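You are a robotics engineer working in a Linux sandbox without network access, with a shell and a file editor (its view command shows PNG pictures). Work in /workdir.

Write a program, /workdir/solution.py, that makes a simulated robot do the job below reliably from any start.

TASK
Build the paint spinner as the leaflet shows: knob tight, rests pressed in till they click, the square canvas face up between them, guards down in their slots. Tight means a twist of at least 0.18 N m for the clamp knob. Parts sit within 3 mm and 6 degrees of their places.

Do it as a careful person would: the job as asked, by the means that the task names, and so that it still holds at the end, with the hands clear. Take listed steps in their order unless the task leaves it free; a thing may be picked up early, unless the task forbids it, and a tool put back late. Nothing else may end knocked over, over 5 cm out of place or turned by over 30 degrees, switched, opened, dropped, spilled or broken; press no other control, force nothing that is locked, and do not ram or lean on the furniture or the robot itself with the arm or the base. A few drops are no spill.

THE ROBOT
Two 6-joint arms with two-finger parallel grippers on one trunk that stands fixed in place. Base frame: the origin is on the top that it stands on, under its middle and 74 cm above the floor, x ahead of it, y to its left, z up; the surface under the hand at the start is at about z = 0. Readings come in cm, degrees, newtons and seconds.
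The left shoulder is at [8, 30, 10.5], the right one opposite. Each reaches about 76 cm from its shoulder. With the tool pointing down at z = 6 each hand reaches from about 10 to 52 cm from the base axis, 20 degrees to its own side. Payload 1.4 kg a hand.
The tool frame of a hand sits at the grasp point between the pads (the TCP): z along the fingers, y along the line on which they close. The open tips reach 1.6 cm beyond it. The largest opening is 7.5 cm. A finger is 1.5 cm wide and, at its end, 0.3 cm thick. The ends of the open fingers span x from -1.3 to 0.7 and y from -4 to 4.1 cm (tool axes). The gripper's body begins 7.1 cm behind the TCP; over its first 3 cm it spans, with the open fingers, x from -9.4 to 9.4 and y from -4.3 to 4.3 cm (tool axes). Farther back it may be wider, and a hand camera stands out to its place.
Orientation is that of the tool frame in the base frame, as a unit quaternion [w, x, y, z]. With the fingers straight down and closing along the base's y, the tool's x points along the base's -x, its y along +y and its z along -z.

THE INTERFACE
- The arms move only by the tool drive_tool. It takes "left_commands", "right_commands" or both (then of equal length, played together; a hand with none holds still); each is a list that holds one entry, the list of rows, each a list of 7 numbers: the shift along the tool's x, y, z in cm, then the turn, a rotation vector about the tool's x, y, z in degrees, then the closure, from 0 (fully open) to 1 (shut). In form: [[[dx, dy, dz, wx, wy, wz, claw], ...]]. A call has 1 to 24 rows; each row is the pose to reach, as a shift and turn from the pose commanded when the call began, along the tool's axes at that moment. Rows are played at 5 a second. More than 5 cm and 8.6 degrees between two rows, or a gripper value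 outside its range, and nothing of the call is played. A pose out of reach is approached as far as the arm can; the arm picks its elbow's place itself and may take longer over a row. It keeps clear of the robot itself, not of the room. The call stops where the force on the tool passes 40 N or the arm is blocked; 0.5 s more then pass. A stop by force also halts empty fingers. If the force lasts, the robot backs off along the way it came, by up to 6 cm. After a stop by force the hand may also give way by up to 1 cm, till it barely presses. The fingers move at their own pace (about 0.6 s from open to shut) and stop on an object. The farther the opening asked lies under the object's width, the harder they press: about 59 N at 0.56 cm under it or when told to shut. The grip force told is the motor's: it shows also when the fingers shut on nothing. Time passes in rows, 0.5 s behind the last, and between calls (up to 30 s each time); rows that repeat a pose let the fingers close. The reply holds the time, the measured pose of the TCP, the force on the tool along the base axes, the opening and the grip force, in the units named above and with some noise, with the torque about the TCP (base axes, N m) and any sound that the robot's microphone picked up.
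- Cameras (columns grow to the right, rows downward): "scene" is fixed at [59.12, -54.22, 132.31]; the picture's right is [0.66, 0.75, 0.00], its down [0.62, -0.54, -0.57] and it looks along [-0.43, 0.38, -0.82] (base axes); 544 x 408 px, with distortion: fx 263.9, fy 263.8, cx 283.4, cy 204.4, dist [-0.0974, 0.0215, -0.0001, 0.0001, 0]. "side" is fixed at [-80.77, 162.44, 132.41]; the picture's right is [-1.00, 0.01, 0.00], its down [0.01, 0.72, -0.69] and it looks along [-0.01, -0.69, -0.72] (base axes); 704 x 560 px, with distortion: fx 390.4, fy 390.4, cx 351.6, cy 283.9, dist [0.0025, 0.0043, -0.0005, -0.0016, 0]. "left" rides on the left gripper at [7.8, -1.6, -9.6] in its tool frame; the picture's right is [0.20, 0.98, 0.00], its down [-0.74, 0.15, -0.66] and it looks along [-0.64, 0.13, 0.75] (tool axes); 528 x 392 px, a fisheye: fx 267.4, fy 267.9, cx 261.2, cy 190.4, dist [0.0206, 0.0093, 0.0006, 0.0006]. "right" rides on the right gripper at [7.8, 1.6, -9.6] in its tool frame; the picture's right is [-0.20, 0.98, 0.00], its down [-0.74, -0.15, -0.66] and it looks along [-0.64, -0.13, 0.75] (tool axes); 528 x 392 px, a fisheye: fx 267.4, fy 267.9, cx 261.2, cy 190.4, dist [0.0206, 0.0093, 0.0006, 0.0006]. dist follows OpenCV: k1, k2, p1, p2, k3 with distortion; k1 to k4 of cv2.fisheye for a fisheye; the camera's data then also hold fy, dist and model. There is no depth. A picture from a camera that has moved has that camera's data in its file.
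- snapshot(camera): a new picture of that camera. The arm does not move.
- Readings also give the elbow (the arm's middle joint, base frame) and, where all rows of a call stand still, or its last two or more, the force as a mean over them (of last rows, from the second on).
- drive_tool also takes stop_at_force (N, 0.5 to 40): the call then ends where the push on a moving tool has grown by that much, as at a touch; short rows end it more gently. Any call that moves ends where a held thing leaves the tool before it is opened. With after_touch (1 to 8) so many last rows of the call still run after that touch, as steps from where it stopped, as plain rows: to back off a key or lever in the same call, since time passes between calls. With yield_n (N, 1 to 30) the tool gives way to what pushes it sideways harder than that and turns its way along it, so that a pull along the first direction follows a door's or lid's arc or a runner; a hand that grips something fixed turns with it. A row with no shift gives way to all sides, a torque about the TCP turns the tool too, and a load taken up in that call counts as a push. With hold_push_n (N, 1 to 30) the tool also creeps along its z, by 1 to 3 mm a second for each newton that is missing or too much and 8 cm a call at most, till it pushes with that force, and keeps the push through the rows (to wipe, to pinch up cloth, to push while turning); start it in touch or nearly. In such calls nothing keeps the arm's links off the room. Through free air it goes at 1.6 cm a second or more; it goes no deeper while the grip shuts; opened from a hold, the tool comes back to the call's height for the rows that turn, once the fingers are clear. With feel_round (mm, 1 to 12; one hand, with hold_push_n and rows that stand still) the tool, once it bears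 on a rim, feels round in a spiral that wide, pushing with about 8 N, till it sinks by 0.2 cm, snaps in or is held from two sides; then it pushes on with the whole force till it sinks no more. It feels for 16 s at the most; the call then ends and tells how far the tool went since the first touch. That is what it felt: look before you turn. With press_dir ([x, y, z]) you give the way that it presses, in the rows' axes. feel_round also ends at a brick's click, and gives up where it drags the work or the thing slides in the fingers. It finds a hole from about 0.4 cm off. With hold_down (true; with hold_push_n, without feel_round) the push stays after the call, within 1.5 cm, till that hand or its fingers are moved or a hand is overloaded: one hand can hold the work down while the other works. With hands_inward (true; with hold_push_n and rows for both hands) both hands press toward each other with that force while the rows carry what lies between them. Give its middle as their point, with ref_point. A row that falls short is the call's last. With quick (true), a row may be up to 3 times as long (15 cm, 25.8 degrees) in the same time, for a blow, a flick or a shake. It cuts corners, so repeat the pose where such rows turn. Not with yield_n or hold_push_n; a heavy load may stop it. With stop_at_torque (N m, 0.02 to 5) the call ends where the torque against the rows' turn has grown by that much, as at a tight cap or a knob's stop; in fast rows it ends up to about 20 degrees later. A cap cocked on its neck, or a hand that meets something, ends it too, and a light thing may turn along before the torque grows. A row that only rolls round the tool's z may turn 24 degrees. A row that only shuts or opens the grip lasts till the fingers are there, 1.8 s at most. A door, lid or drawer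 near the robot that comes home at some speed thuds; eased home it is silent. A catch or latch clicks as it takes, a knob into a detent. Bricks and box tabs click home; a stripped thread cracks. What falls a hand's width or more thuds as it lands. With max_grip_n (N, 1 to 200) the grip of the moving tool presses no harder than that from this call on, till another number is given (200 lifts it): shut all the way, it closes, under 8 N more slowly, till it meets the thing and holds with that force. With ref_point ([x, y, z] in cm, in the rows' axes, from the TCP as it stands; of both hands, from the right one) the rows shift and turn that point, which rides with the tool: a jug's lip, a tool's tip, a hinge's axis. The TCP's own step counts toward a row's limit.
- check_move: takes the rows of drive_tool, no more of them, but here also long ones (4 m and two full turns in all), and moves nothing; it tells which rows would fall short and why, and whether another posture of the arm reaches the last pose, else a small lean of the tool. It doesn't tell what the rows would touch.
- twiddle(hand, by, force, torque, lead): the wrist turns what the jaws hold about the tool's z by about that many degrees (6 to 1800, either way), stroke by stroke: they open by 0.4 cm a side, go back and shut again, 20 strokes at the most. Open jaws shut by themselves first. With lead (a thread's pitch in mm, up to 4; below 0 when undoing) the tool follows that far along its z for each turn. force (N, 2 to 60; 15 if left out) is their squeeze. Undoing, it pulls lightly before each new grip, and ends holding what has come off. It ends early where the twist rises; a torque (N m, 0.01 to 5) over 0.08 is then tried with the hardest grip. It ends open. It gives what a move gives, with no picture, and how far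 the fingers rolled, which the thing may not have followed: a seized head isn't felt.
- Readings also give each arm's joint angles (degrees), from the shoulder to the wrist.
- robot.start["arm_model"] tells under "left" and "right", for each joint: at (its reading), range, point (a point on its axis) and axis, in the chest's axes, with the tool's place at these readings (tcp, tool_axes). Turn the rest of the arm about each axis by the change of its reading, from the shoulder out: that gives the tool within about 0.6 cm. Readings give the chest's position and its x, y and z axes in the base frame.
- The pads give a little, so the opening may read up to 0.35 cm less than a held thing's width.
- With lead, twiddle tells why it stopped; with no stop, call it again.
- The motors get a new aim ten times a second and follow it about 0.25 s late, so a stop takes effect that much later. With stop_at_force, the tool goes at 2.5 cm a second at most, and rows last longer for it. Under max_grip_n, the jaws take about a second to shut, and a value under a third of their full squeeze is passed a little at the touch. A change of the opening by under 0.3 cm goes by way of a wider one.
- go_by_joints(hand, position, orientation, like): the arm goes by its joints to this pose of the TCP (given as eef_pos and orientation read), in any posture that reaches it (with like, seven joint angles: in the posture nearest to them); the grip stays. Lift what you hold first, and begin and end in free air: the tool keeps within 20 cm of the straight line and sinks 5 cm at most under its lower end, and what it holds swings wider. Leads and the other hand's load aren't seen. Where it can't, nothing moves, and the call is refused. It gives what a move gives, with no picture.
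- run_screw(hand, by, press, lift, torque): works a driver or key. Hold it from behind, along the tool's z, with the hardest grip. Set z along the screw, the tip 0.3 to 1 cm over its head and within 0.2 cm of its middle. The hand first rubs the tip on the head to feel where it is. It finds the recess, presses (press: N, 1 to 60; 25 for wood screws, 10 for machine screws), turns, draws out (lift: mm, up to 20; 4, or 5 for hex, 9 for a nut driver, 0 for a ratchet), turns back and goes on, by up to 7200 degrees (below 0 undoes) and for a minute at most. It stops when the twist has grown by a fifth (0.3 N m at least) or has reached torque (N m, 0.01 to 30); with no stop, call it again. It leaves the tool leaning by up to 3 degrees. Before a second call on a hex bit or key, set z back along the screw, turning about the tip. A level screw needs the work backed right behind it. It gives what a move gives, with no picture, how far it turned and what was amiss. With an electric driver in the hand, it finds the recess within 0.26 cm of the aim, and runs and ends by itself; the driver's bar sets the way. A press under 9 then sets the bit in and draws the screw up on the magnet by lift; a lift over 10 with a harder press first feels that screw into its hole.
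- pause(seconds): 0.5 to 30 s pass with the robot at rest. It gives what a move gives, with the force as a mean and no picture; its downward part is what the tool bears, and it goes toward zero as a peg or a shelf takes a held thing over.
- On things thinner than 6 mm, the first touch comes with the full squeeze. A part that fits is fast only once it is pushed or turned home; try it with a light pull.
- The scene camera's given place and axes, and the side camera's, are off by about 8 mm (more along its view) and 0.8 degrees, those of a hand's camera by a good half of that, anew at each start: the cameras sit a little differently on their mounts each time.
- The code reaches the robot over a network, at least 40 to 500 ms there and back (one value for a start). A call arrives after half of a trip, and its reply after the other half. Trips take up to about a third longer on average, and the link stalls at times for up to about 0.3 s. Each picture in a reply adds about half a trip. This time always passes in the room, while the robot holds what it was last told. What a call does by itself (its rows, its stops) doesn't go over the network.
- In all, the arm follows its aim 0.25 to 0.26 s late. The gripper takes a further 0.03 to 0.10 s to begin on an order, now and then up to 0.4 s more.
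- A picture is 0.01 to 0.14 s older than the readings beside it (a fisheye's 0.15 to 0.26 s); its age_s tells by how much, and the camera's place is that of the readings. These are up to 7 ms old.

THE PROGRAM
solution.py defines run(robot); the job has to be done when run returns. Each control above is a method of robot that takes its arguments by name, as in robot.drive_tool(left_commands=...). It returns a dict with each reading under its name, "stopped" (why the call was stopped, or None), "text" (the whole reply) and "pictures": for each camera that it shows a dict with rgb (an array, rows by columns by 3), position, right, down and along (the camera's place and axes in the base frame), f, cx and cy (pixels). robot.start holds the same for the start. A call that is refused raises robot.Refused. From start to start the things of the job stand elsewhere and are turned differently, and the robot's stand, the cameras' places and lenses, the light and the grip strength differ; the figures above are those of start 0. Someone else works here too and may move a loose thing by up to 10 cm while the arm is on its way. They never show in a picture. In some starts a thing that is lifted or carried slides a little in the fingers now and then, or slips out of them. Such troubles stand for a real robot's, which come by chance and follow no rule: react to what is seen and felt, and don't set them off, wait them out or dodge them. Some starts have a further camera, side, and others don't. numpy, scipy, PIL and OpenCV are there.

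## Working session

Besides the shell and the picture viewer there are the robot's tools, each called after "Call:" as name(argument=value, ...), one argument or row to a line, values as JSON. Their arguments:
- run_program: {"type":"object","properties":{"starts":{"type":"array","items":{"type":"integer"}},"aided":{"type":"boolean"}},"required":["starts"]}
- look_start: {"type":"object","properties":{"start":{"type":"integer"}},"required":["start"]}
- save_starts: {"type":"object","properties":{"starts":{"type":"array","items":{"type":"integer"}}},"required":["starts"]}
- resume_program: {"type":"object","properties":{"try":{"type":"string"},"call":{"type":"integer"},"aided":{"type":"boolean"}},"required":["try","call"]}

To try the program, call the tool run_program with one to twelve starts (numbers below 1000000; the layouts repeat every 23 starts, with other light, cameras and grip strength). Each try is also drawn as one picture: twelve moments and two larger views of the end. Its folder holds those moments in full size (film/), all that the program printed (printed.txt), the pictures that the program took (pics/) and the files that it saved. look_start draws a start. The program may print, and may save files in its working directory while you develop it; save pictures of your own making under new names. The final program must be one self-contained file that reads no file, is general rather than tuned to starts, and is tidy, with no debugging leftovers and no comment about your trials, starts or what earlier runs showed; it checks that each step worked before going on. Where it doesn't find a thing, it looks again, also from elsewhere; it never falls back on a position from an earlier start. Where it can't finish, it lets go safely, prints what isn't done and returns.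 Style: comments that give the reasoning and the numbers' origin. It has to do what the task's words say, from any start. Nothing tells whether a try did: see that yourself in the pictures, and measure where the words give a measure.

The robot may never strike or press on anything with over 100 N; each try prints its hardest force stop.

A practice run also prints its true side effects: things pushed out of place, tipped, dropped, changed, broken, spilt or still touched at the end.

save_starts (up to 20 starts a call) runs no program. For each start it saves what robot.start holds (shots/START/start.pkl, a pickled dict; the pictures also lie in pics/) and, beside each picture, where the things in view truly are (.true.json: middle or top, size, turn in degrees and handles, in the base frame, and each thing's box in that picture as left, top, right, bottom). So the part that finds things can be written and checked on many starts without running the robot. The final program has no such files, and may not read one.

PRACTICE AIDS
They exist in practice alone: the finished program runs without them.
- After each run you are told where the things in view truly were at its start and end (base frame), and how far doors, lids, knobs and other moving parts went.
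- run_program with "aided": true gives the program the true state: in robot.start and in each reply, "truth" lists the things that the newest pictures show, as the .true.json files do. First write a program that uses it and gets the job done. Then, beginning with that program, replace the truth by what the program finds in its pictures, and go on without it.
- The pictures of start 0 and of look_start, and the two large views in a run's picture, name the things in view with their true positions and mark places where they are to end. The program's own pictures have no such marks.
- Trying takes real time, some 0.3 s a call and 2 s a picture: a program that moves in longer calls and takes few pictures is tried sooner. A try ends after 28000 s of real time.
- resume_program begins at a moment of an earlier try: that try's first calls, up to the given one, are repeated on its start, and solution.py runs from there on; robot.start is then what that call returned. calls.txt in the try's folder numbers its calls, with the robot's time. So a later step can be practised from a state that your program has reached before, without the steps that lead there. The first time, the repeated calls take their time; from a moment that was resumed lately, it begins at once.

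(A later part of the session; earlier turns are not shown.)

```bash
cd /workdir && cat dev/src/30_*.py dev/src/40_*.py
```

```text
# ---------------------------------------------------------------- pictures

def pose_of_picture(picture):
    pose = shift(picture["position"])
    axes = np.array([picture["right"], picture["down"], picture["along"]]).T
    pose[:3, :3] = Rotation.from_matrix(axes).as_matrix()
    return pose


def sample(image, pixels):
    """Image values at a rows-by-columns array of fractional pixels."""
    p = pixels.astype(np.float32)
    return cv2.remap(image, p[..., 0], p[..., 1], cv2.INTER_LINEAR, borderMode=cv2.BORDER_CONSTANT)


class View:
    """A fisheye picture from a hand, and the true pose of the camera that took it."""

    def __init__(self, picture, arm, q):
        self.rgb, self.arm, self.q, self.width = picture["rgb"], arm, q, arm.width
        self.focal = np.array([picture["f"], picture["fy"]])
        self.centre = np.array([picture["cx"], picture["cy"]])
        self.lens = np.r_[np.array(picture["dist"])[::-1], 1]
        self.smooth = cv2.GaussianBlur(self.rgb.astype(np.uint16) * 64, (0, 0), 0.6)
        self.update_pose()

    def update_pose(self):
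        self.pose = self.arm.tool(self.q) @ self.arm.mount()
        self.clear = self.clear_of_hand(self.width)
        # How far (cm) the camera may be from that pose: what the calibration leaves.
        self.doubt = 0.15

    @property
    def eye(self):
        return self.pose[:3, 3]

    def pixels(self, points, pose=None):
        p = place(inverse(self.pose if pose is None else pose), points)
        r = np.hypot(p[..., 0], p[..., 1]) + 1e-9
        angle = np.arctan2(r, p[..., 2])
        return p[..., :2] * (angle * np.polyval(self.lens, angle ** 2) / r)[..., None] * self.focal + self.centre

    def rays(self, pixels):
        m = (np.asarray(pixels, float) - self.centre) / self.focal
        angle = bent = norm(m) + 1e-9
        for _ in range(5):
            angle = bent / np.polyval(self.lens, angle ** 2)
        local = np.concatenate([m * (np.sin(angle) / bent)[..., None], np.cos(angle)[..., None]], -1)
        return local @ self.pose[:3, :3].T

    def at_height(self, pixels, z):
        rays = self.rays(pixels)
        return self.eye + rays * ((z - self.eye[2]) / np.minimum(rays[..., 2], -0.02))[..., None]

    def clear_of_hand(self, opening):
        """1 where the picture shows neither its black corners nor the hand itself."""
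        clear = np.zeros(self.rgb.shape[:2], np.uint8)
        cv2.circle(clear, tuple(int(c) for c in self.centre), int(1.1 * self.focal[0]), 1, -1)
        mount, y = self.arm.mount(), opening / 2
        # Cross-sections of a finger: z, x of its back edge, thickness.
        cuts = [(1.6, -0.75, 0.33), (-1.25, -3.1, 0.8), (-5.2, -6.5, 2.6), (-7.3, -7, 2.6)]
        shapes = [np.array([(x, s * (y + t), z) for z, back, thick in pair
                            for x, t in ((0.58, 0), (0.58, thick), (back, 0), (back, 0.3))])
                  for s in (-1, 1) for pair in zip(cuts, cuts[1:])]
        shapes.append(grid([0.6, -3], np.linspace(-5, 5, 9), [-6.3, -12]))
        for corners in shapes:
            hull = cv2.convexHull(np.round(self.pixels(corners, mount)).astype(np.int32))
            cv2.fillConvexPoly(clear, hull, 0)
        return cv2.erode(clear, np.ones((5, 5), np.uint8), borderValue=0)

    def shows(self, points, pose=None):
        p = np.round(self.pixels(points, pose)).astype(int)
        rows, columns = self.clear.shape
        return self.clear[np.clip(p[..., 1], 0, rows - 1), np.clip(p[..., 0], 0, columns - 1)] > 0

    def likeness(self, tint, colours):
        logs = np.log(colours + 8)
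        r, b = (logs[..., k] - logs[..., 1] - cast for k, cast in zip((0, 2), self.arm.colour_cast))
        return TINTS[tint](r, b, colours[..., 1])

    def plan(self, image, frame, half, scale):
        """`image` laid out on the x-y plane of `frame`, `scale` px to the cm, rows along x."""
        axis = np.arange(-half, half, 1 / scale)
        coarse = np.linspace(axis[0], axis[-1], 41)
        pixels = self.pixels(place(frame, grid(coarse, coarse, [0]))).reshape(41, 41, 2).astype(np.float32)
        index = grid(*[np.linspace(0, 40, len(axis))] * 2).T.reshape(2, len(axis), -1)
        pixels = np.stack([ndimage.map_coordinates(pixels[..., k], index, order=1) for k in (0, 1)], -1)
        return sample(image, pixels), sample(self.clear, pixels) > 0


# ------------------------------------------------------------- calibration

# The straight edges of the right hand's fingers that its camera sees in outline, triangulated
# from pictures at several openings: two ends (tool frame, fingers shut), which finger, and on
# which side (in y) the air is. The left hand is the mirror image.
FINGER_EDGES = [
    ((0.57, -0.38, 1.00), (0.60, -0.75, -1.25), -1, -1), ((0.60, -0.75, -1.25), (0.57, -2.34, -4.97), -1, -1),
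    ((0.57, -2.34, -4.97), (0.40, -2.51, -7.15), -1, -1), ((0.51, 0.40, 1.06), (0.54, 0.79, -1.21), 1, 1),
    ((0.54, 0.79, -1.21), (0.55, 2.58, -5.50), 1, 1), ((0.55, 2.58, -5.50), (0.49, 2.58, -6.45), 1, 1),
    ((0.51, -0.06, 1.60), (-0.71, 0.02, 1.34), -1, 1), ((-0.71, 0.02, 1.34), (-5.34, -0.25, -3.86), -1, 1),
    ((0.51, 0.06, 1.60), (-0.71, -0.02, 1.34), 1, -1), ((-0.71, -0.02, 1.34), (-5.34, 0.25, -3.86), 1, -1)]

# The spinner base in its own frame (origin on the bench under the pin), measured from pictures.
TRAY_Z, SEAT_Z, PIN_TOP = 1.3, 2.5, 5.5
BASE_HALF, POST_INNER, POST_TOP, SLOT_AT = 12.8, 10.1, 7.5, 11.8
# The paint marks printed on its tray, as the leaflet also shows them: x, y and area.
MARKS = np.array([
    (10.87, -3.58, 0.59), (8.62, 1.97, 1.09), (8.74, -1.47, 0.10), (8.13, -4.33, 0.10), (5.69, 7.01, 1.16),
    (6.40, -5.43, 0.42), (6.51, -2.91, 0.12), (4.54, 0.23, 0.42), (3.85, -1.03, 0.13), (3.02, 5.37, 0.11),
    (3.01, -5.80, 0.12), (2.74, -10.31, 0.41), (0.15, 6.36, 1.05), (-0.84, -5.93, 2.39), (-2.79, 4.98, 0.25),
    (-2.92, -7.05, 0.24), (-4.21, -11.41, 0.42), (-4.85, -9.70, 0.17), (-7.57, -5.16, 0.09),
    (-9.11, 4.47, 0.12), (-11.51, 7.20, 0.52)])
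MARK_POINTS = np.c_[MARKS[:, :2], np.full(len(MARKS), TRAY_Z)]


def measure_fingers(view):
    """Where the camera sits relative to the open fingers, from their dark outline.
    Returns the mount's error and a matrix that weighs deviations from it, or None."""
    mirror = np.array([1, -SIDE[view.arm.hand], 1])
    points, along, air = [], [], []
    for a, b, finger, side in FINGER_EDGES:
        a, b = np.array(a), np.array(b)
        for share in np.linspace(0.15, 0.82, int(2 * norm(b - a)) + 2):
            points.append(mirror * (a + share * (b - a) + [0, finger * view.width / 2, 0]))
            along.append(mirror * (b - a))
            air.append(side * mirror[1])
    points, air, nominal = np.array(points), np.array(air), camera_mount(view.arm.hand)
    tangents = unit(view.pixels(points + 0.01 * np.array(along), nominal) - view.pixels(points, nominal))
    normals = np.c_[tangents[:, 1], -tangents[:, 0]] * air[:, None]
    grey = view.rgb.astype(np.float32).mean(2)
    soft = cv2.GaussianBlur(np.log(grey + 10), (0, 0), 2)
    shifts = grid(*[np.arange(-1.5, 1.51, 0.15)] * 3)
    tried = view.pixels(points, nominal @ shift(shifts))
    contrast = np.minimum(sample(soft, tried + 3 * normals) - sample(soft, tried - 3 * normals), 0.6)
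    error = np.r_[shifts[contrast.sum(1).argmax()], 0, 0, 0]
    for reach in (8, 5, 3, 2):
        at, steps = view.pixels(points, nominal @ twist(error)), np.arange(-reach, reach + 0.01, 0.2)
        profile = sample(grey, at[:, None] + steps[:, None] * normals[:, None])
        found = at + normals * steps[ndimage.gaussian_filter1d(profile, 4, order=1).argmax(1), None]

        def misses(e):
            return ((view.pixels(points, nominal @ twist(e)) - found) * normals).sum(1)

        fit = least_squares(lambda e: np.r_[misses(e), 0.3 * e / ERROR_SPREAD[MOUNT_ERROR]], error,
                            loss="cauchy", f_scale=reach / 4)
        error = fit.x
    if np.mean(np.abs(misses(error)) < 0.8) < 0.75:
        return None
    # The outline itself is known to about 0.3 mm and 0.15 degree.
    spread = 0.25 * inverse(fit.jac.T @ fit.jac) + np.diag([0.03] * 3 + [0.15] * 3) ** 2
    return error, inverse(np.linalg.cholesky(spread))


def measure_colour_cast(views, base):
    """How far a camera's colours are off, from the bench's wood in front of and beside the base."""
    points = place(base, grid(np.arange(-32, 12), np.arange(-40, 40), [0]))
    colours = np.vstack([sample(view.rgb, view.pixels(points)[None])[0, view.shows(points)] for view in views])
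    logs = np.log(colours[(colours.max(1) < 245) & (colours[:, 1] > 110)] + 8.0)
    offsets, cast = logs[:, [0, 2]] - logs[:, [1]] - WOOD, np.zeros(2)
    for radius in (0.3, 0.14, 0.1, 0.07):
        cast = np.median(offsets[norm(offsets - cast) < radius], 0)
    return cast


def find_spots(view, frame, half, scale):
    """Bright spots on a blue-grey ground about the origin of `frame`: places (base frame) and areas."""
    plan, shown = view.plan(view.rgb, frame, half, scale)
    ground = cv2.medianBlur(plan, int(2.1 * scale) * 2 + 1).astype(np.float32)
    excess = cv2.GaussianBlur((plan - ground).max(2), (0, 0), 0.8)
    spoilt = ~shown | (plan.sum(2) < 0.6 * ground.sum(2)) | (ground[..., 2] < ground[..., 0])
    labels = ndimage.label(excess > 15)[0]
    spots = []
    for number, box in enumerate(ndimage.find_objects(labels), 1):
        box = tuple(slice(max(s.start - 4, 0), s.stop + 4) for s in box)
        inside = labels[box] == number
        peak = excess[box][inside].max()
        if peak < 25 or max(inside.shape) > 4 * scale or spoilt[box][ndimage.binary_dilation(inside, iterations=3)].any():
            continue
        weight = np.clip((excess[box] / peak - 0.3) / 0.4, 0, 1) * inside
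        middle = (np.array(ndimage.center_of_mass(weight)) + [box[0].start, box[1].start]) / scale - half
        spots.append([*place(frame, np.r_[middle, 0]), weight.sum() / scale ** 2])
    spots = np.reshape(spots, (-1, 4))
    return spots[:, :3], spots[:, 3]


def guess_base(view):
    """The rough pose of the base, from any two spots that could be two of its larger marks."""
    ahead = view.at_height([view.centre[0], 90], TRAY_Z)
    spots, areas = find_spots(view, shift(ahead), 30, 9)
    best, best_score = None, 5.5
    for i, j in itertools.combinations(np.flatnonzero(MARKS[:, 2] > 0.55), 2):
        span = MARK_POINTS[j] - MARK_POINTS[i]
        like = [np.flatnonzero(np.abs(np.log(areas / MARKS[k, 2])) < 0.6) for k in (i, j)]
        for a, b in itertools.product(*like):
            if abs(norm(spots[b] - spots[a]) / norm(span) - 1) < 0.12:
                pose = (upright((spots[a] + spots[b]) / 2, heading(spots[b] - spots[a]) - heading(span))
                        @ shift(-(MARK_POINTS[i] + MARK_POINTS[j]) / 2))
                gaps = norm(place(pose, MARK_POINTS)[:, None] - spots).min(1)
                score = np.exp(-(gaps / 0.6) ** 2).sum()
                if score > best_score:
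                    best, best_score = pose, score
    return best


class Sighting:
    """The base as one picture shows it: its pose in the camera's frame, and how sure that is."""

    def __init__(self, view, seen, information, marks):
        self.view, self.seen, self.information, self.marks = view, seen, information, marks


def sight_base(view, base, slack=(0.2, 0.3), least=4):
    """Fits the marks to the spots in a picture. `slack` is how far (cm, degrees) the base may
    seem off `base`. Returns None unless at least `least` marks fit to a pixel."""
    seen, taken = inverse(view.pose) @ base, view.pose
    prior, error = np.repeat(slack, 3), np.zeros(6)
    for gate in (0.8, 0.5, 0.3) if slack[0] > 0.5 else (0.55,):
        view.pose = base @ inverse(seen @ twist(error))
        spots, areas = find_spots(view, base @ shift(TRAY_Z * UP), 13, 13)
        pixels, view.pose = view.pixels(spots), taken
        if len(spots) < least:
            return None
        gaps = norm(place(base, MARK_POINTS)[:, None] - spots)
        nearest = gaps.argmin(1)
        # A mark that is partly hidden has the wrong area, and its middle would mislead.
        used = (gaps.min(1) < gate) & (np.abs(areas[nearest] - MARKS[:, 2]) < 0.13 + 0.17 * MARKS[:, 2])

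        def misses(e):
            return view.pixels(MARK_POINTS[used], inverse(seen @ twist(e))) - pixels[nearest[used]]

        while True:
            if used.sum() < min(least, 6):
                return None
            error, information = solve(lambda e: np.r_[misses(e).ravel() / 0.25, e / prior], error)
            off = norm(misses(error))
            if off.max() < 0.8:
                break
            used[np.flatnonzero(used)[off.argmax()]] = False
    if used.sum() < least:
        return None
    return Sighting(view, seen @ twist(error), information - np.diag(0.99 / prior ** 2), used.sum())


def calibrate(arm, fingers, sightings, base, base_is_known):
    """Sets the arm's errors so that all its sightings show the base in one place; returns that
    place. The first arm to be calibrated settles where the base is, and the second goes by it."""
    q = np.array([s.view.q for s in sightings])
    # Gear play and the age of a picture leave about 0.7 mm and 0.15 degree that no model explains.
    play = np.diag([0.07] * 3 + [0.15] * 3) ** 2
    weights = [inverse(np.linalg.cholesky(inverse(s.information) + play)) for s in sightings]

    def moved_base(x):
        return base @ upright([x[-3], x[-2], 0], x[-1])

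    def residuals(x):
        errors = x[:-3]
        expected = inverse(arm.frames(q, errors)[-1] @ arm.mount(errors)) @ moved_base(x)
        misses = [w @ untwist(inverse(s.seen) @ e) for w, s, e in zip(weights, sightings, expected)]
        return np.concatenate(misses + [errors / ERROR_SPREAD, fingers[1] @ (errors[MOUNT_ERROR] - fingers[0]),
                                        x[-3:] / (0.001 if base_is_known else 20)])

    x = solve(residuals, np.r_[arm.errors, 0, 0, 0], 3)[0]
    arm.errors = x[:-3]
    return moved_base(x)



# --------------------------------------------------------------- the parts

def ramp(value, low, high):
    return np.clip((value - low) / (high - low), 0, 1)


# How much a colour is like a part's, from r = ln(red / green), b = ln(blue / green) and the
# brightness. The limits lie between the part under glare and the wood of bench and board.
WOOD = np.array([0.14, -0.25])
TINTS = {
    "wood": lambda r, b, light: ramp(np.hypot(r - WOOD[0], 0.8 * (b - WOOD[1] + 0.03)), 0.14, 0.09),
    "red": lambda r, b, light: ramp(np.minimum(r + 2 * b, r - 2.5 * b), 0.02, 0.18),
    "orange": lambda r, b, light: ramp(np.minimum(r + 0.5 * b - 0.15, -b - 0.12), 0, 0.12),
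    "yellow": lambda r, b, light: ramp(np.minimum(-b - r - 0.22, 4 * r), 0, 0.22),
    "blue": lambda r, b, light: ramp(np.minimum(b, 0.25 - r), 0.15, 0.28),
    "teal": lambda r, b, light: ramp(-r - 2 * np.abs(b + 0.05), 0.08, 0.25),
    "pale": lambda r, b, light: ramp(np.abs(b - r + 0.04), 0.22, 0.1) * ramp(light, 50, 90),
    "brown": lambda r, b, light: ramp(r, 0.19, 0.27) * ramp(np.abs(r + b + 0.1), 0.35, 0.25),
    "white": lambda r, b, light: ramp(b - r, -0.22, -0.08) * ramp(light, 110, 170),
    "black": lambda r, b, light: ramp(b - r, -0.28, -0.14) * ramp(b - r, 0.2, 0.08) * ramp(light, 160, 120),
    "any": lambda r, b, light: np.ones_like(light)}


def ring(radius, z, x=0.0):
    angles = np.linspace(0, 2 * np.pi, 28, endpoint=False)
    return np.c_[np.cos(angles), np.sin(angles), 0 * angles] * radius / np.cos(np.pi / 28) + [x, 0, z]


def lathe(*profile):
    return np.vstack([ring(radius, z) for radius, z in profile])


class Kind:
    """A kind of part. Its origin is the middle of its body's underside; `size` is that body's and
    `pins` are (radius, from, to) of what stands out along z. It is recognised by the outline of
    convex `pieces` of one tint, with `holes` as (rim, the way that it faces in z). It stands at
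    one of the `levels`: mostly on the bench, or 1.2 cm higher on the board or on one of the arms."""

    def __init__(self, name, count, size, tint, pieces, holes=(), pins=(), turns=None, reversible=False,
                 levels=(0, 1.2)):
        self.name, self.count, self.size, self.tint = name, count, np.array(size), tint
        self.pieces, self.holes, self.pins = pieces, holes, pins
        self.turns, self.reversible, self.levels = turns, reversible, levels
        self.is_round = turns is None
        self.middle = self.size[2] / 2 * UP

    def outline(self, eye):
        """Points along the outline as seen from `eye` (all in the part's frame), the outline's
        direction there, with the part on its right, and whether it is that of a hole."""
        along = unit(self.middle - eye)
        right = unit(np.cross(along, [0.01, 0.02, 1]))
        axes = np.array([right, np.cross(along, right), along])

        def flat(points):
            p = (points - eye) @ axes.T
            return (p[:, :2] / np.maximum(p[:, 2:], 0.5)).astype(np.float32)

        shapes = self.pieces + [rim for rim, way in self.holes if way * unit(eye - rim[0])[2] > 0.3]
        hulls = [shape[cv2.convexHull(flat(shape), returnPoints=False)[:, 0]] for shape in shapes]
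        found = []
        for number, hull in enumerate(hulls):
            is_hole = number >= len(self.pieces)
            sides = np.roll(hull, -1, 0) - hull
            counts = np.maximum(np.ceil(norm(sides) / 0.5), 3 if len(hull) < 9 else 1).astype(int)
            side = np.repeat(np.arange(len(hull)), counts)
            share = (np.arange(len(side)) - (np.cumsum(counts) - counts)[side] + 0.5) / counts[side]
            points = hull[side] + share[:, None] * sides[side]
            keep = np.ones(len(points), bool)
            for other in [] if is_hole else hulls[:number] + hulls[number + 1:len(self.pieces)]:
                corners = flat(other)
                edges, offsets = unit(np.roll(corners, -1, 0) - corners), flat(points)[:, None] - corners
                keep &= (edges[:, 0] * offsets[..., 1] - edges[:, 1] * offsets[..., 0]).min(1) < -0.002
            found.append(np.c_[points, unit(sides[side]) * (-1 if is_hole else 1), np.full(len(side), is_hole)][keep])
        found = np.vstack(found)
        return found[:, :3], found[:, 3:6], found[:, 6] > 0

    def balls(self):
        """The part as balls (x, y, z, radius), for keeping it clear while it is carried."""
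        radius = np.clip(self.size.min() / 2, 0.2, 0.8)
        reach = self.size / 2 - radius
        centres = grid(*[np.linspace(-r, r, int(np.ceil(r / 1.3)) + 1) for r in reach])
        if self.is_round:
            centres[:, :2] = unit(centres[:, :2]) * reach[0]
        pins = [(0, 0, z, r) for r, low, high in self.pins for z in (low + r, high - r)]
        return np.array([(*(centre + self.middle), radius) for centre in centres] + pins)

    def resting(self, point, axis, level):
        """The pose of a round part over `point` that touches the ground at `level`, its axis as given."""
        slant = np.arccos(np.clip(axis[2], -1, 1))
        height = level + self.size[0] / 2 * np.sin(slant) + self.middle[2] * abs(axis[2])
        return upright([*point[:2], height], heading(axis)) @ turn(1, np.degrees(slant)) @ shift(-self.middle)

    def turned_over(self, pose):
        return pose @ shift(2 * self.middle) @ turn(0, 180)


class Sheet(Kind):
    """A thin plate: besides its outline, both borders of each narrow face that looks at the camera count."""

    def outline(self, eye):
        half, found = self.size / 2, []
        for axis, way, side in itertools.product((0, 2), (-1, 1), (-1, 1)):
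            if way * (eye - self.middle)[axis] > half[axis] + 1 or side * eye[1] > 0:
                # The corners are rounded, so the last 1.2 cm of each edge are left out.
                along = np.eye(3)[2 - axis]
                steps = np.arange(1.2 - half @ along, half @ along - 1.2, 0.4)
                points = self.middle + half * (way * np.eye(3)[axis] + [0, side, 0]) + np.outer(steps, along)
                found.append(np.c_[points, np.outer(np.sign(np.cross(along, points - eye) @ [0, side, 0]), along)])
        found = np.vstack(found)
        return found[:, :3], found[:, 3:], np.zeros(len(found), bool)


# Heights of the parts' undersides in the finished spinner, the stud's top and pitch, and the parts'
# sizes, all as measured in close pictures from the hands.
HUB_Z, ARM_Z, KNOB_Z, CANVAS_Z = 2.85, 6.45, 7.65, 9.25
STUD_TOP, PITCH = 9.05, 0.125
HOLE_AT = 7.08
END_HOLES = [(ring(0.32, 1.2, x), 1) for x in (-HOLE_AT, HOLE_AT)]
ARM_ENDS = [grid([1.35 * s, 8.4 * s], [-1.3, 1.3], [0, 1.2]) for s in (-1, 1)]
BEARING = Kind("bearing", 2, (2.6, 2.6, 0.8), "red", [ring(1.08, 0.8)], [(ring(0.762, 0.8), 1)], reversible=True)
SPACER = Kind("spacer", 1, (1.75, 1.75, 1.4), "yellow", [lathe((0.87, 0), (0.87, 1.4))],
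              [(ring(0.545, 1.4), 1)], reversible=True)
HUB = Kind("hub", 1, (4, 4, 3.6), "pale", [ring(2, 3.6), lathe((0.4, 3.6), (0.4, 6.1))], pins=[(0.4, 3.6, 6.2)])
BLACK_ARM = Kind("black arm", 1, (16.8, 2.6, 1.2), "black", ARM_ENDS + [grid([-1.35, 1.35], [-1.3, 1.3], [0, 0.6])],
                 END_HOLES + [(ring(0.44, 0.6), 1)], turns=2)
ORANGE_ARM = Kind("orange arm", 1, (16.8, 2.6, 1.2), "orange",
                  ARM_ENDS + [grid([-1.35, 1.35], [-1.3, 1.3], [0.6, 1.2])], END_HOLES + [(ring(0.44, 1.2), 1)], turns=2)
KNOB = Kind("knob", 1, (3.15, 3.15, 1.9), "blue", [lathe((1.57, 0), (1.57, 1.68), (1.33, 1.9))], [(ring(0.45, 0), -1)])
REST = Kind("rest", 4, (2.8, 2.8, 1.6), "yellow", [lathe((1.4, 0), (1.4, 1.6)), lathe((0.5, 1.6), (0.5, 2.1), (0.27, 2.8))],
            pins=[(0.3, -0.9, 0), (0.5, 1.6, 2.8)])
CANVAS = Kind("canvas", 1, (12.7, 12.7, 1.8), "teal", [grid([-6.35, 6.35], [-6.35, 6.35], [0, 1.8])], turns=4,
              levels=[3.3])
GUARD = Kind("guard", 4, (21.6, 0.4, 13), "white", [grid([-10.3, 10.3], [-0.2, 0.2], [13])], turns=2, levels=[1])
# In the stand a guard is told by its bright top edge. Once it is free, its whole outline counts.
GUARD_FACE = Sheet("guard", 4, GUARD.size, "any", [grid([-10.8, 10.8], [-0.2, 0.2], [0, 13])], turns=2)
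BOARD = Kind("board", 1, (17.5, 17.5, 1.2), "brown", [grid([-8.73, 8.73], [-8.73, 8.73], [0, 1.2])], turns=4, levels=[0])
KINDS = [GUARD, CANVAS, BOARD, ORANGE_ARM, BLACK_ARM, HUB, REST, KNOB, BEARING, SPACER]


def trace(kind, pose, view, reach, screens=()):
    """Looks for the part's edges within `reach` pixels of where `pose` puts them. Returns the
    outline's points, their normals in the picture, how far out the edges lie, how well each one
    fits, and the share of the outline that shows."""
    eye = place(inverse(pose), view.eye)
    face = kind.turned_over(np.eye(4)) if kind.reversible and eye[2] < kind.middle[2] else np.eye(4)
    points, directions, is_hole = kind.outline(place(face, eye))
    points, directions = place(face, points), directions @ face[:3, :3].T
    keep = view.shows(place(pose, points))
    for solid in screens:
        keep &= ~solid.hides(view.eye, place(pose, points))
    if keep.sum() < 8:
        return None
    points, directions, is_hole = points[keep], directions[keep], is_hole[keep, None]
    at = view.pixels(place(pose, points))
    tangents = unit(view.pixels(place(pose, points + 0.01 * directions)) - at)
    normals = np.c_[tangents[:, 1], -tangents[:, 0]]
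    # Profiles across the outline in quarter pixels; a side's colour is taken 1.5 px off the edge.
    steps = np.arange(-int(4 * reach) - 6, int(4 * reach) + 7) / 4
    colours = sample(view.smooth, at[:, None] + steps[:, None] * normals[:, None]).astype(np.float32) / 64
    like, light = view.likeness(kind.tint, colours), colours.mean(2) + 20
    if kind is BEARING:
        # Its red seal lies between steel rings that may be dark or glaring, so only redness counts.
        colours = colours @ np.array([[1], [-1.7], [0.7]], np.float32) * 2
    slope = (4 * norm(ndimage.gaussian_filter1d(colours, 2.5, axis=1, order=1, mode="nearest"))
             / light.mean(1, keepdims=True))[:, 6:-6]
    drop = np.clip(like[:, :-12] - like[:, 12:], 0, 1)
    darker = ramp(light[:, :-12] / light[:, 12:], 1.03, 1.3)
    expected = np.maximum(drop, np.where(is_hole, darker * (kind is not BEARING), 0.4 * like[:, :-12]))
    steps, rows = steps[6:-6], np.arange(len(points))
    best = (np.sqrt(slope) * (0.2 + expected) * (1 - 0.5 * (steps / reach) ** 2)).argmax(1)
    # The tint tells which edge it is, and the steepest slope nearby where exactly that lies.
    best = np.where(np.abs(steps - steps[best, None]) <= 1, slope, 0).argmax(1)
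    merit = ramp(slope[rows, best], 0.01, 0.06) * (0.15 + 0.85 * ramp(expected[rows, best], 0, 0.6))
    return points, normals, steps[best], merit, keep.mean()


def fit_part(kind, pose, views, spread, reaches=(5, 3, 2), screens=()):
    """Moves a part's outline onto its edges in one or more pictures. `spread` says how far it may be
    from `pose`: cm along and degrees about its own axes. Returns the pose, and from 0 to 1 how well
    it fits. Of several cameras each may be off by its `doubt`, and blur may swell an outline."""
    start, slips = pose, np.zeros((len(views), 4))
    prior = np.r_[spread, np.ravel([[view.doubt if len(views) > 1 else 1e-3] * 3 + [0.3] for view in views])]
    about = shift(kind.middle)
    for reach in (*reaches, 0):
        moved = np.r_[untwist(inverse(start @ about) @ pose @ about), slips.ravel()]
        information, gradient = np.diag(prior ** -2), moved / prior ** 2
        score, weight = 0.0, 1e-6
        for i, view in enumerate(views):
            seen = shift(slips[i, :3]) @ pose
            traced = trace(kind, seen, view, reach or 2.5, screens)
            if traced is None:
                continue
            points, normals, offsets, merit, shown = traced
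            score += shown * np.mean(merit / (1 + (offsets / 1.2) ** 4))
            weight += shown
            moves = view.pixels(place(seen, points + 0.01 * np.eye(4, 3)[:, None]))
            pulls = ((moves[:3] - moves[3]) * normals).sum(2).T / 0.01
            jac = np.zeros((len(points), len(prior)))
            jac[:, :6] = np.c_[pulls, np.radians(np.cross(points - kind.middle, pulls))]
            jac[:, 6 + 4 * i:10 + 4 * i] = np.c_[pulls @ pose[:3, :3].T, np.ones(len(points))]
            misses, noise = offsets - slips[i, 3], 0.3 * max(reach, 1)
            trust = merit / (noise ** 2 + 0.36 * misses ** 2)
            information += jac.T @ (jac * trust[:, None])
            gradient -= jac.T @ (misses * trust)
        if reach:
            step = -np.linalg.solve(information, gradient)
            pose = pose @ about @ twist(step[:6]) @ inverse(about)
            slips += step[6:].reshape(-1, 4)
    return pose, score / weight - 0.015 * np.sum((moved / prior)[6:] ** 2) / (4 * len(views) + 1)


PLAN_SCALE = 3


def plan_of(views, tint, xs, ys, z, screens=()):
    """How much the ground at height z has a tint, as the mean of the pictures that show it."""
    points = grid(xs, ys, [z])
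    total, weights = np.zeros(len(points)), np.full(len(points), 5.0)
    for view in views:
        near = np.flatnonzero(norm(points - view.eye) < min(60, 2.2 * (view.eye[2] - z)))
        near = near[view.shows(points[near])]
        for solid in screens:
            near = near[~solid.hides(view.eye, points[near])]
        columns, rows = np.round(view.pixels(points[near])).astype(int).T
        weight = np.minimum(view.focal[0] / norm(points[near] - view.eye), 12) ** 2
        total[near] += weight * view.likeness(tint, view.smooth[rows, columns] / np.float32(64))
        weights[near] += weight
    return (total / weights).reshape(len(xs), -1).astype(np.float32), weights.reshape(len(xs), -1) > 6


def likely_places(kind, views, low, high, count, screens=(), taken=()):
    """Upright poses outside the solids `taken` at which the pictures show a patch of the part's tint
    and size, best first."""
    xs, ys = (np.arange(a, b, 1 / PLAN_SCALE) for a, b in zip(low, high))
    half = np.abs(kind.pieces[0][:, :2]).max(0)
    span = np.arange(-int((norm(half) + 1.3) * PLAN_SCALE), int((norm(half) + 1.3) * PLAN_SCALE) + 1) / PLAN_SCALE
    options, responses = [], []
    for level in kind.levels:
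        plan = plan_of(views, kind.tint, xs, ys, level + kind.pieces[0][:, 2].mean(), screens)[0]
        for yaw in [0] if kind.is_round else np.arange(0, 360 / kind.turns, 2 if kind is GUARD else 4):
            body = Solid(turn(2, yaw), [*half, 9], kind.is_round)
            gap = body.distance(grid(span, span, [0])).reshape(len(span), -1)
            inside, around = gap < 0.05, (gap > 0.5) & (gap < 1.3)
            stencil = inside / inside.sum() - around / around.sum()
            responses.append(cv2.filter2D(plan, -1, stencil, borderType=cv2.BORDER_REPLICATE))
            options.append((level, yaw))
    best, which = np.max(responses, 0), np.argmax(responses, 0)
    for solid in taken:
        best[solid.distance(grid(xs, ys, [solid.pose[2, 3]])).reshape(best.shape) < 0.4] = 0
    poses = []
    while len(poses) < count and best.max() > 0.03:
        i, j = np.unravel_index(best.argmax(), best.shape)
        level, yaw = options[which[i, j]]
        poses.append(upright([xs[i], ys[j], level], yaw))
        best[Solid(poses[-1], [*half, 9]).distance(grid(xs, ys, [0])).reshape(best.shape) < 1.2] = 0
    return poses
```

```bash
cd /workdir && cat dev/src/50_*.py
```

```text
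# ------------------------------------------------------------ looking round

class Thing:
    """One part, and how well its pictures fitted."""
    numbers = itertools.count(100)

    def __init__(self, kind, pose, score):
        self.kind, self.pose, self.score = kind, pose, score
        self.name = f"{kind.name} {next(self.numbers)}"
        self.is_sure = self.is_built_in = False
        self.bad_grasps = []

    @property
    def middle(self):
        return place(self.pose, self.kind.middle)


class Bench:
    """What is known of the bench, its walls and the things on it, and how to learn more."""

    def __init__(self, robot):
        self.robot = robot
        # Until the bench has been looked over, all that is lower than the guards counts as
        # taken, and the walls as standing just beyond where the hands start.
        self.solids = {
            "bench": Solid.spanning([-200, -200, -50], [200, 200, 0]),
            "unseen": Solid.spanning([14, -200, 0], [200, 200, 14.5]),
            "camera mast": Solid.spanning([-14, -5.5, 0], [5.5, 5.5, 70]),
            "leaflets": Solid.spanning([53, -200, 0], [200, 200, 200])}
        self.left, self.right = self.arms = [Arm(robot, hand, self.solids) for hand in SIDE]
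        self.left.other, self.right.other = self.right, self.left
        self.set_wall(self.right.tool()[1, 3] - 9)
        self.views, self.base, self.fingers = [], None, {}
        self.things, self.mistaken = [], []
        self.sightings = {arm: [] for arm in self.arms}
        self.rng = np.random.default_rng(1)

    def set_wall(self, y):
        self.wall_y = y
        self.solids["side wall"] = Solid.spanning([-200, -300, 0], [200, y, 200])

    def look(self, arm):
        self.views.append(arm.look())
        return self.views[-1]

    def raise_hands(self):
        """Straight up first, since a hand may start between two guards. The wrist's stop
        allows that height only with the tool leaning outward."""
        for arm in self.arms:
            tool = arm.tool()
            toward = heading(tool[:3, 3] - arm.foot)
            arm.straight(shift([*tool[:2, 3], 21]) @ hand_down(heading(-tool[:3, 0]), 24, toward), 1.5)
            arm.travel(self.parking(arm))

    def parking(self, arm):
        """Folded up over its own shoulder and turned aside, as far as the wall allows."""
        swing = 25 if arm is self.left else -np.clip(1.8 * (arm.foot[1] - self.wall_y - 14), 0, 45)
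        return np.array([swing, -25, 90, 80, 0, 0.0])

    def park(self, arm):
        if np.abs(arm.aim - self.parking(arm)).max() > 3 and not arm.is_busy:
            arm.travel(self.parking(arm))

    def go(self, arm, q, opening=None, rest=0, then=()):
        """Travels to a posture. The other arm gives way first, if it is near that or the ones to follow."""
        if arm.is_adrift:
            arm.accept_position()
        if arm.other.gap_to(*arm.balls(np.array([q, *then]))).min() < 3:
            self.park(arm.other)
        way = arm.find_way(q, opening, 2.5)
        if not way:
            self.park(arm.other)
        arm.travel(q, opening, rest, way)

    def measure_hand(self, arm):
        for lean in (0, -25, 25):
            if lean:
                arm.travel(self.parking(arm) + [0, 0, 0, -15, 0, lean])
            self.fingers[arm] = measure_fingers(self.look(arm))
            if self.fingers[arm]:
                arm.errors[MOUNT_ERROR] = self.fingers[arm][0]
                return
        raise Trouble(f"the {arm.hand} camera does not show its fingers")

    def viewpoints(self, arm, count=5000):
        """Random postures that are well clear of everything and look down, with their cameras."""
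        q = self.rng.uniform([-100, -35, 25, 35, -50, -114], [100, 55, 125, 86, 50, 114], (count, 6))
        cameras = arm.tool(q) @ arm.mount()
        good = place(cameras, [0, -0.4, 0.9])[:, 2] - cameras[:, 2, 3] < -0.65
        q, cameras = q[good], cameras[good]
        good = (arm.clearance(q, 0.5) > 2.5) & (arm.tool(q)[:, 2, 3] > 11)
        return q[good], cameras[good]

    @staticmethod
    def sharpness(view, cameras, points):
        """Pixels to the cm on level ground, in the foreshortened direction; 0 where not shown."""
        sight = cameras[..., None, :3, 3] - points
        return view.shows(points, cameras) * view.focal[0] * sight[..., 2] / norm(sight) ** 2

    def look_over(self, arm, points, wanted):
        """Takes the picture that best covers `points`, each weighed by `wanted`."""
        q, cameras = self.viewpoints(arm)
        sharp = self.sharpness(self.narrow_view[arm], cameras, points)
        gain = np.clip((sharp - 4) / 3, 0, 1) @ wanted / (1 + np.abs(q - arm.q).max(1) / 300)
        arm.travel(q[gain.argmax()], 0.5, 2)
        return self.look(arm)

    def find_base(self, arm):
        points = grid([32, 38, 44], np.arange(-34, 10, 4), [TRAY_Z])
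        wanted = np.ones(len(points))
        for _ in range(8):
            view = self.look_over(arm, points, wanted)
            guess = guess_base(view)
            sighting = guess is not None and sight_base(view, guess, (3, 5), 9)
            if sighting:
                self.sightings[arm].append(sighting)
                return flattened(view.pose @ sighting.seen)
            wanted[view.shows(points)] *= 0.4
        raise Trouble("the spinner base is not to be seen")

    def calibrate_arm(self, arm):
        """Looks at the base from seven postures, as unlike each other as can be."""
        is_known, sightings = self.base is not None, self.sightings[arm]
        if not is_known:
            self.base = self.find_base(arm)
        taken = [arm.q]
        for _ in range(14):
            q, cameras = self.viewpoints(arm, 12000)
            good = (self.sharpness(self.narrow_view[arm], cameras, place(self.base, MARK_POINTS)) - 3).clip(0, 3).sum(1)
            q = q[good >= min(0.85 * good.max(), np.sort(good)[-25])]
            unlike = norm((q[:, None] - taken) * [2, 1, 1, 1.5, 1.5, 0.7]).min(1)
            taken.append(q[(unlike - 0.15 * np.abs(q - arm.q).max(1)).argmax()])
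            arm.travel(taken[-1], 0.5, 3)
            view = self.look(arm)
            guess = self.base if len(sightings) >= 3 else guess_base(view)
            sighting = guess is not None and sight_base(view, guess, (3, 5), 8)
            if sighting:
                sightings.append(sighting)
                self.base = calibrate(arm, self.fingers[arm], sightings, self.base, is_known)
            if len(sightings) == 7:
                break
        if len(sightings) < 4:
            raise Trouble(f"the {arm.hand} camera does not make out the base")
        for view in self.views:
            view.update_pose()
        arm.colour_cast = measure_colour_cast([s.view for s in sightings], self.base)

    def get_ready(self):
        self.raise_hands()
        self.narrow_view = {}
        for arm in (self.right, self.left):
            self.measure_hand(arm)
            self.narrow_view[arm] = View(self.robot.start["pictures"][arm.hand], arm, arm.q)
            self.narrow_view[arm].clear = self.narrow_view[arm].clear_of_hand(0.5)

    # The room

    def find_wall(self):
        """The side wall is no nearer than the bench's wood has been seen to go."""
        ys = np.arange(self.wall_y + 8, -130, -1.0)
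        wood = plan_of(self.views, "wood", np.arange(0, 55.0), ys, 0)[0]
        is_bench = ndimage.maximum_filter1d((wood > 0.6).sum(0) >= 10, 3, origin=-1)
        self.set_wall(min(self.wall_y, ys[is_bench.argmin()] + 1.5))

    def find_leaflets(self):
        """Leaflets lean back by about 30 degrees wherever the far side of the bench shows no wood.
        Their feet are in one line, where the wood gives way to paper, 18 cm before the wall."""
        xs, ys = np.arange(44, 66, 0.5), np.arange(self.wall_y, 90, 1.0)
        wood, seen = plan_of(self.views, "wood", xs, ys, 0, self.screens())
        paper = plan_of(self.views, "white", xs, ys, 0, self.screens())[0]
        is_bare = ~ndimage.binary_opening((wood[xs > 58] > 0.5).mean(0) < 0.4, np.ones(10))
        evidence = ((wood - paper) * seen)[:, ~is_bare].sum(1)
        foot = min(xs[np.cumsum(evidence + 1).argmax()], 58)
        del self.solids["leaflets"]
        self.solids["back wall"] = Solid.spanning([foot + 17, -200, 0], [200, 200, 200])
        for number, (run,) in enumerate(ndimage.find_objects(ndimage.label(~is_bare)[0])):
            self.solids[f"leaflet {number}"] = Solid.spanning(
                [0, ys[run][0] - 2, -1], [25, ys[run][-1] + 2, 32], shift([foot - 0.5, 0, 0]) @ turn(1, 25))

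    def add_base(self):
        solids = self.solids
        solids["tray"] = Solid.spanning([-BASE_HALF, -BASE_HALF, 0], [BASE_HALF, BASE_HALF, TRAY_Z], self.base)
        solids["seat"] = Solid(self.base @ shift(UP), [1.5, 1.5, SEAT_Z - 1.15], True)
        solids["pin"] = Solid(self.base @ shift(PIN_TOP / 2 * UP), [0.5, 0.5, PIN_TOP / 2], True)
        for side in range(4):
            frame = self.base @ turn(2, 90 * side)
            solids[f"rim {side}"] = Solid.spanning([11, -BASE_HALF, 0], [BASE_HALF, BASE_HALF, 2.7], frame)
            solids[f"post {side}"] = Solid.spanning([POST_INNER, POST_INNER, 0], [BASE_HALF, BASE_HALF, POST_TOP], frame)

    def move_base(self, base):
        """The base has been shifted, and with it all that is built onto it."""
        note('BASE MOVED', untwist(inverse(self.base) @ base))
        base = flattened(base)
        for thing in [thing for thing in self.things if thing.is_built_in]:
            self.put(thing, base @ inverse(self.base) @ thing.pose)
        self.base = base
        self.add_base()

    def screens(self, but="nothing"):
        """The solids that are large enough to hide a part from a camera."""
        names = ("guard", "canvas", "stand", "post", "rim", "hub", "camera mast")
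        return [solid for name, solid in self.solids.items() if name.startswith(names) and not name.startswith(but)]

    def cover(self, arm, count, near=None):
        """Takes pictures of the bench, or of the part of it `near` some places, till all of it has been seen twice."""
        for _ in range(count):
            points = grid(np.arange(4, 60, 3), np.arange(self.wall_y - 5, 42, 3), [0.5])
            times = np.zeros(len(points))
            for view in self.views:
                is_hidden = np.any([solid.hides(view.eye, points) for solid in self.screens()], 0)
                times += ramp(self.sharpness(view, view.pose, points), 4, 7) * np.where(is_hidden, 0.25, 1)
            wanted = np.clip(2 - times, 0, 2) ** 2 * (norm(points - arm.foot) < norm(points - arm.other.foot) + 8)
            if near is not None:
                wanted *= cdist(points[:, :2], near[:, :2]).min(1) < 13
            if wanted.sum() < (40 if near is None else 8):
                break
            self.park(arm.other)
            self.look_over(arm, points, wanted)
            self.find_wall()

    def survey(self):
        self.get_ready()
        for arm in (self.right, self.left):
            self.park(arm.other)
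            self.calibrate_arm(arm)
            self.add_base()
            self.find_wall()
            self.cover(arm, 10 if arm is self.right else 7)
        self.take_stock()

    def take_stock(self):
        for kind in KINDS:
            self.recognise(kind)
        self.find_leaflets()
        self.add_supports()
        # What else lies about, such as another kit's parts, is flat and is only to be flown over.
        del self.solids["unseen"]
        self.solids["clutter"] = Solid.spanning([-200, -200, -50], [200, 200, 2.2])

    def add_supports(self):
        """The guards' stand and the canvas's block are mostly hidden, but go with what they carry."""
        guards = self.loose(GUARD)
        if len(guards) == GUARD.count or guards and "stand" not in self.solids:
            middle = np.mean([guard.middle for guard in guards], 0)
            self.solids["stand"] = Solid(upright([*middle[:2], 2], heading(guards[0].pose[:3, 0])), [6.3, 7.7, 2])
        for canvas in self.loose(CANVAS):
            self.solids["pedestal"] = Solid(shift([*canvas.middle[:2], 1.6]), [3.1, 3.1, 1.6], True)

    # The parts

    def loose(self, kind):
        return [thing for thing in self.things if thing.kind is kind and not thing.is_built_in]

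    def built(self, *kinds):
        return [thing for kind in kinds for thing in self.things if thing.kind is kind and thing.is_built_in]

    def put(self, thing, pose):
        """Notes where a thing is; with None, that it is no longer there."""
        for name in [name for name in self.solids if name.startswith(thing.name)]:
            del self.solids[name]
        self.things = [other for other in self.things if other is not thing]
        if pose is not None:
            kind, thing.pose = thing.kind, pose
            self.things.append(thing)
            self.solids[thing.name] = Solid(pose @ shift(kind.middle), kind.size / 2, kind.is_round)
            for radius, low, high in kind.pins:
                self.solids[f"{thing.name} {low}"] = Solid(
                    pose @ shift((low + high) / 2 * UP), [radius, radius, (high - low) / 2], True)

    def ground_under(self, point):
        """The height of what a small part over this point would stand on."""
        supports = [solid for name, solid in self.solids.items() if name.startswith(("board", "tray")) or " arm" in name]
        return max([0] + [round(2 * solid.half[2], 1) for solid in supports
                          if solid.distance(np.r_[point[:2], 0.6]) < 0])

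    def best_fit(self, kind, pose, views, reaches):
        """Fits a part standing upright. A round one that fits badly so is tried leaning and lying too."""
        screens, fits = self.screens(kind.name), []
        levels = kind.levels if len(kind.levels) == 1 else {0, self.ground_under(pose[:3, 3]) or 1.2}
        for level, along in grid(sorted(levels), np.arange(-2.4, 2.5, 0.6) if kind is GUARD else [0]):
            start = shift((level - pose[2, 3]) * UP) @ pose @ shift([along, 0, 0])
            fitted, score = fit_part(kind, start, views, [1, 1, 0.02, 0.05, 0.05, 5], reaches, screens)
            hovers = kind.is_round and abs(level - self.ground_under(fitted[:3, 3])) > 0.5
            fits.append((fitted, score - 0.15 * hovers - 0.05 * (level == 1.2 and not kind.is_round)))
        pose, score = max(fits, key=lambda fit: fit[1])
        if kind.is_round and 0.2 < score < 0.8:
            slants = (45, 90) if kind.reversible else (40, 90, 180)
            axes = {tuple(np.round(hand_down(0, 180 - slant, yaw)[:3, 2], 3) + 0) for slant, yaw in grid(slants, range(0, 360, 45))}
            for axis in sorted(axes):
                start = kind.resting(pose[:3, 3], np.array(axis), 0.3 * pose[2, 3])
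                fit = fit_part(kind, start, views, [0.7, 0.7, 0.7, 20, 20, 1], reaches, screens)
                if fit[1] > score + 0.06 and place(fit[0], kind.middle)[2] > kind.middle[2] - 0.2:
                    fits.append(fit)
        pose, score = max(fits, key=lambda fit: fit[1])
        return kind.turned_over(pose) if kind.reversible and tilt(pose) > 90 else pose, score

    def views_of(self, kind, pose):
        """The pictures at hand that would show a part at this pose, best first."""
        face = place(pose, kind.pieces[0].mean(0) * UP)
        views = [view for view in self.views if view.shows(face)
                 and not any(solid.hides(view.eye, face) for solid in self.screens(kind.name))]
        return sorted(views, key=lambda view: norm(view.eye - face) / (0.2 + view.shows(place(pose, kind.pieces[0])).mean()))

    def recognise(self, kind):
        """Picks the parts of a kind that are still missing out of the pictures at hand."""
        missing = kind.count - sum(thing.kind is kind for thing in self.things)
        if not missing:
            return
        taken = [self.solids[thing.name] for thing in self.things if thing.kind.tint == kind.tint]
        taken += [Solid(shift(point), [1.2, 1.2, 1], True) for other, point in self.mistaken if other is kind]
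        found = []
        for pose in likely_places(kind, self.views, (-2, self.wall_y - 2), (66, 46), missing + (9 if kind is SPACER else 3),
                                  self.screens(kind.name), taken):
            found.append(Thing(kind, *self.best_fit(kind, pose, self.views_of(kind, pose)[:5], (5, 3, 2))))
            if sum(thing.score > 0.8 for thing in found) >= missing:
                break
        for thing in sorted(found, key=lambda thing: -thing.score):
            is_new = all(norm(thing.middle - other.middle) > 1.5 for other in self.things if other.kind is kind)
            if missing and is_new and thing.score > 0.35:
                thing.is_sure = thing.score > 0.78 and tilt(thing.pose) < 5
                self.put(thing, thing.pose)
                missing -= 1
        note(kind.name, *['%.2f%s' % (t.score, '*' * (t in self.things)) for t in found])

    def camera_postures(self, arm, point, near, far, ignore=(), count=5000):
        """Random free postures whose camera has `point` in the open part of its picture."""
        draw = self.rng.uniform
        tools = hand_down(draw(-180, 180, count), draw(0, 75, count), draw(-180, 180, count))
        cameras = tools @ arm.mount()
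        in_picture = unit(np.c_[draw(-0.45, 0.45, count), draw(-0.45, -0.3, count), np.ones(count)])
        rays = (cameras[:, :3, :3] @ in_picture[..., None])[..., 0]
        eyes = point - rays * draw(near, far, (count, 1))
        tools[:, :3, 3] = eyes - cameras[:, :3, 3]
        q = arm.joints_for(tools)
        good = np.flatnonzero(room_in_joints(q) > 3)[:900]
        if len(good):
            good = good[arm.clearance(q[good], 0.5, ignore=ignore) > 2.5]
        return q[good], eyes[good]

    def inspect(self, thing):
        """Three close pictures from unlike sides settle what a thing is and how it lies.
        From straight above, the ceiling light would glare on it."""
        kind, views = thing.kind, []
        arm = min(self.arms, key=lambda arm: norm(thing.middle - arm.foot) + 15 * SIDE[arm.hand])
        q, eyes = self.camera_postures(arm, thing.middle, 13 + kind.size[0] / 2, 30, ["other arm"])
        corners = place(thing.pose, kind.balls()[:, :3])
        cost = norm(eyes - thing.middle) / 5 + np.abs(unit(eyes - thing.middle)[:, 2] - 0.75) * 6
        cost += [10 * np.any([solid.hides(eye, corners) for solid in self.screens(kind.name)], 0).mean() for eye in eyes]
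        for _ in range(3 if len(q) else 0):
            best = (cost + np.abs(q - arm.q).max(1) / 150).argmin()
            cost += 3 * (unit(eyes - thing.middle) @ unit(eyes[best] - thing.middle)).clip(0) ** 2
            self.go(arm, q[best], 0.5, 3)
            views.append(self.look(arm))
        start = upright(thing.middle * [1, 1, 0], heading(thing.pose[:3, 0]))
        pose, thing.score = self.best_fit(kind, start, views, (12, 8, 5, 3, 2))
        thing.is_sure = thing.score > 0.6
        self.put(thing, pose if thing.is_sure else None)
        if not thing.is_sure:
            self.mistaken.append((kind, thing.middle))
        note('inspect', thing.name, thing.score, place(pose, kind.middle), tilt(pose))

    def look_again(self, near=None):
        """Takes stock anew, of the whole bench or `near` some places. Older pictures no longer count."""
        self.views, self.mistaken = [], []
        for arm in (self.right, self.left):
            self.cover(arm, 10 if near is None else 4, near)
        for thing in [thing for thing in self.things if not thing.is_built_in]:
            views = self.views_of(thing.kind, thing.pose)
            if len(views) > 1 and norm(views[1].eye - thing.middle) < 40:
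                self.put(thing, None)
        for kind in KINDS:
            self.recognise(kind)
        self.add_supports()

    def find(self, kind):
        """A loose part of this kind whose place is sure. One that is missing is looked for in the
        pictures at hand, then twice more all over the bench."""
        for search in range(7):
            for thing in sorted(self.loose(kind), key=lambda thing: (not thing.is_sure, -thing.score)):
                if not thing.is_sure:
                    self.inspect(thing)
                if thing.is_sure:
                    return thing
            if search in (2, 4):
                self.look_again()
            else:
                self.recognise(kind)
        raise Trouble(f"no {kind.name} is to be seen")
```

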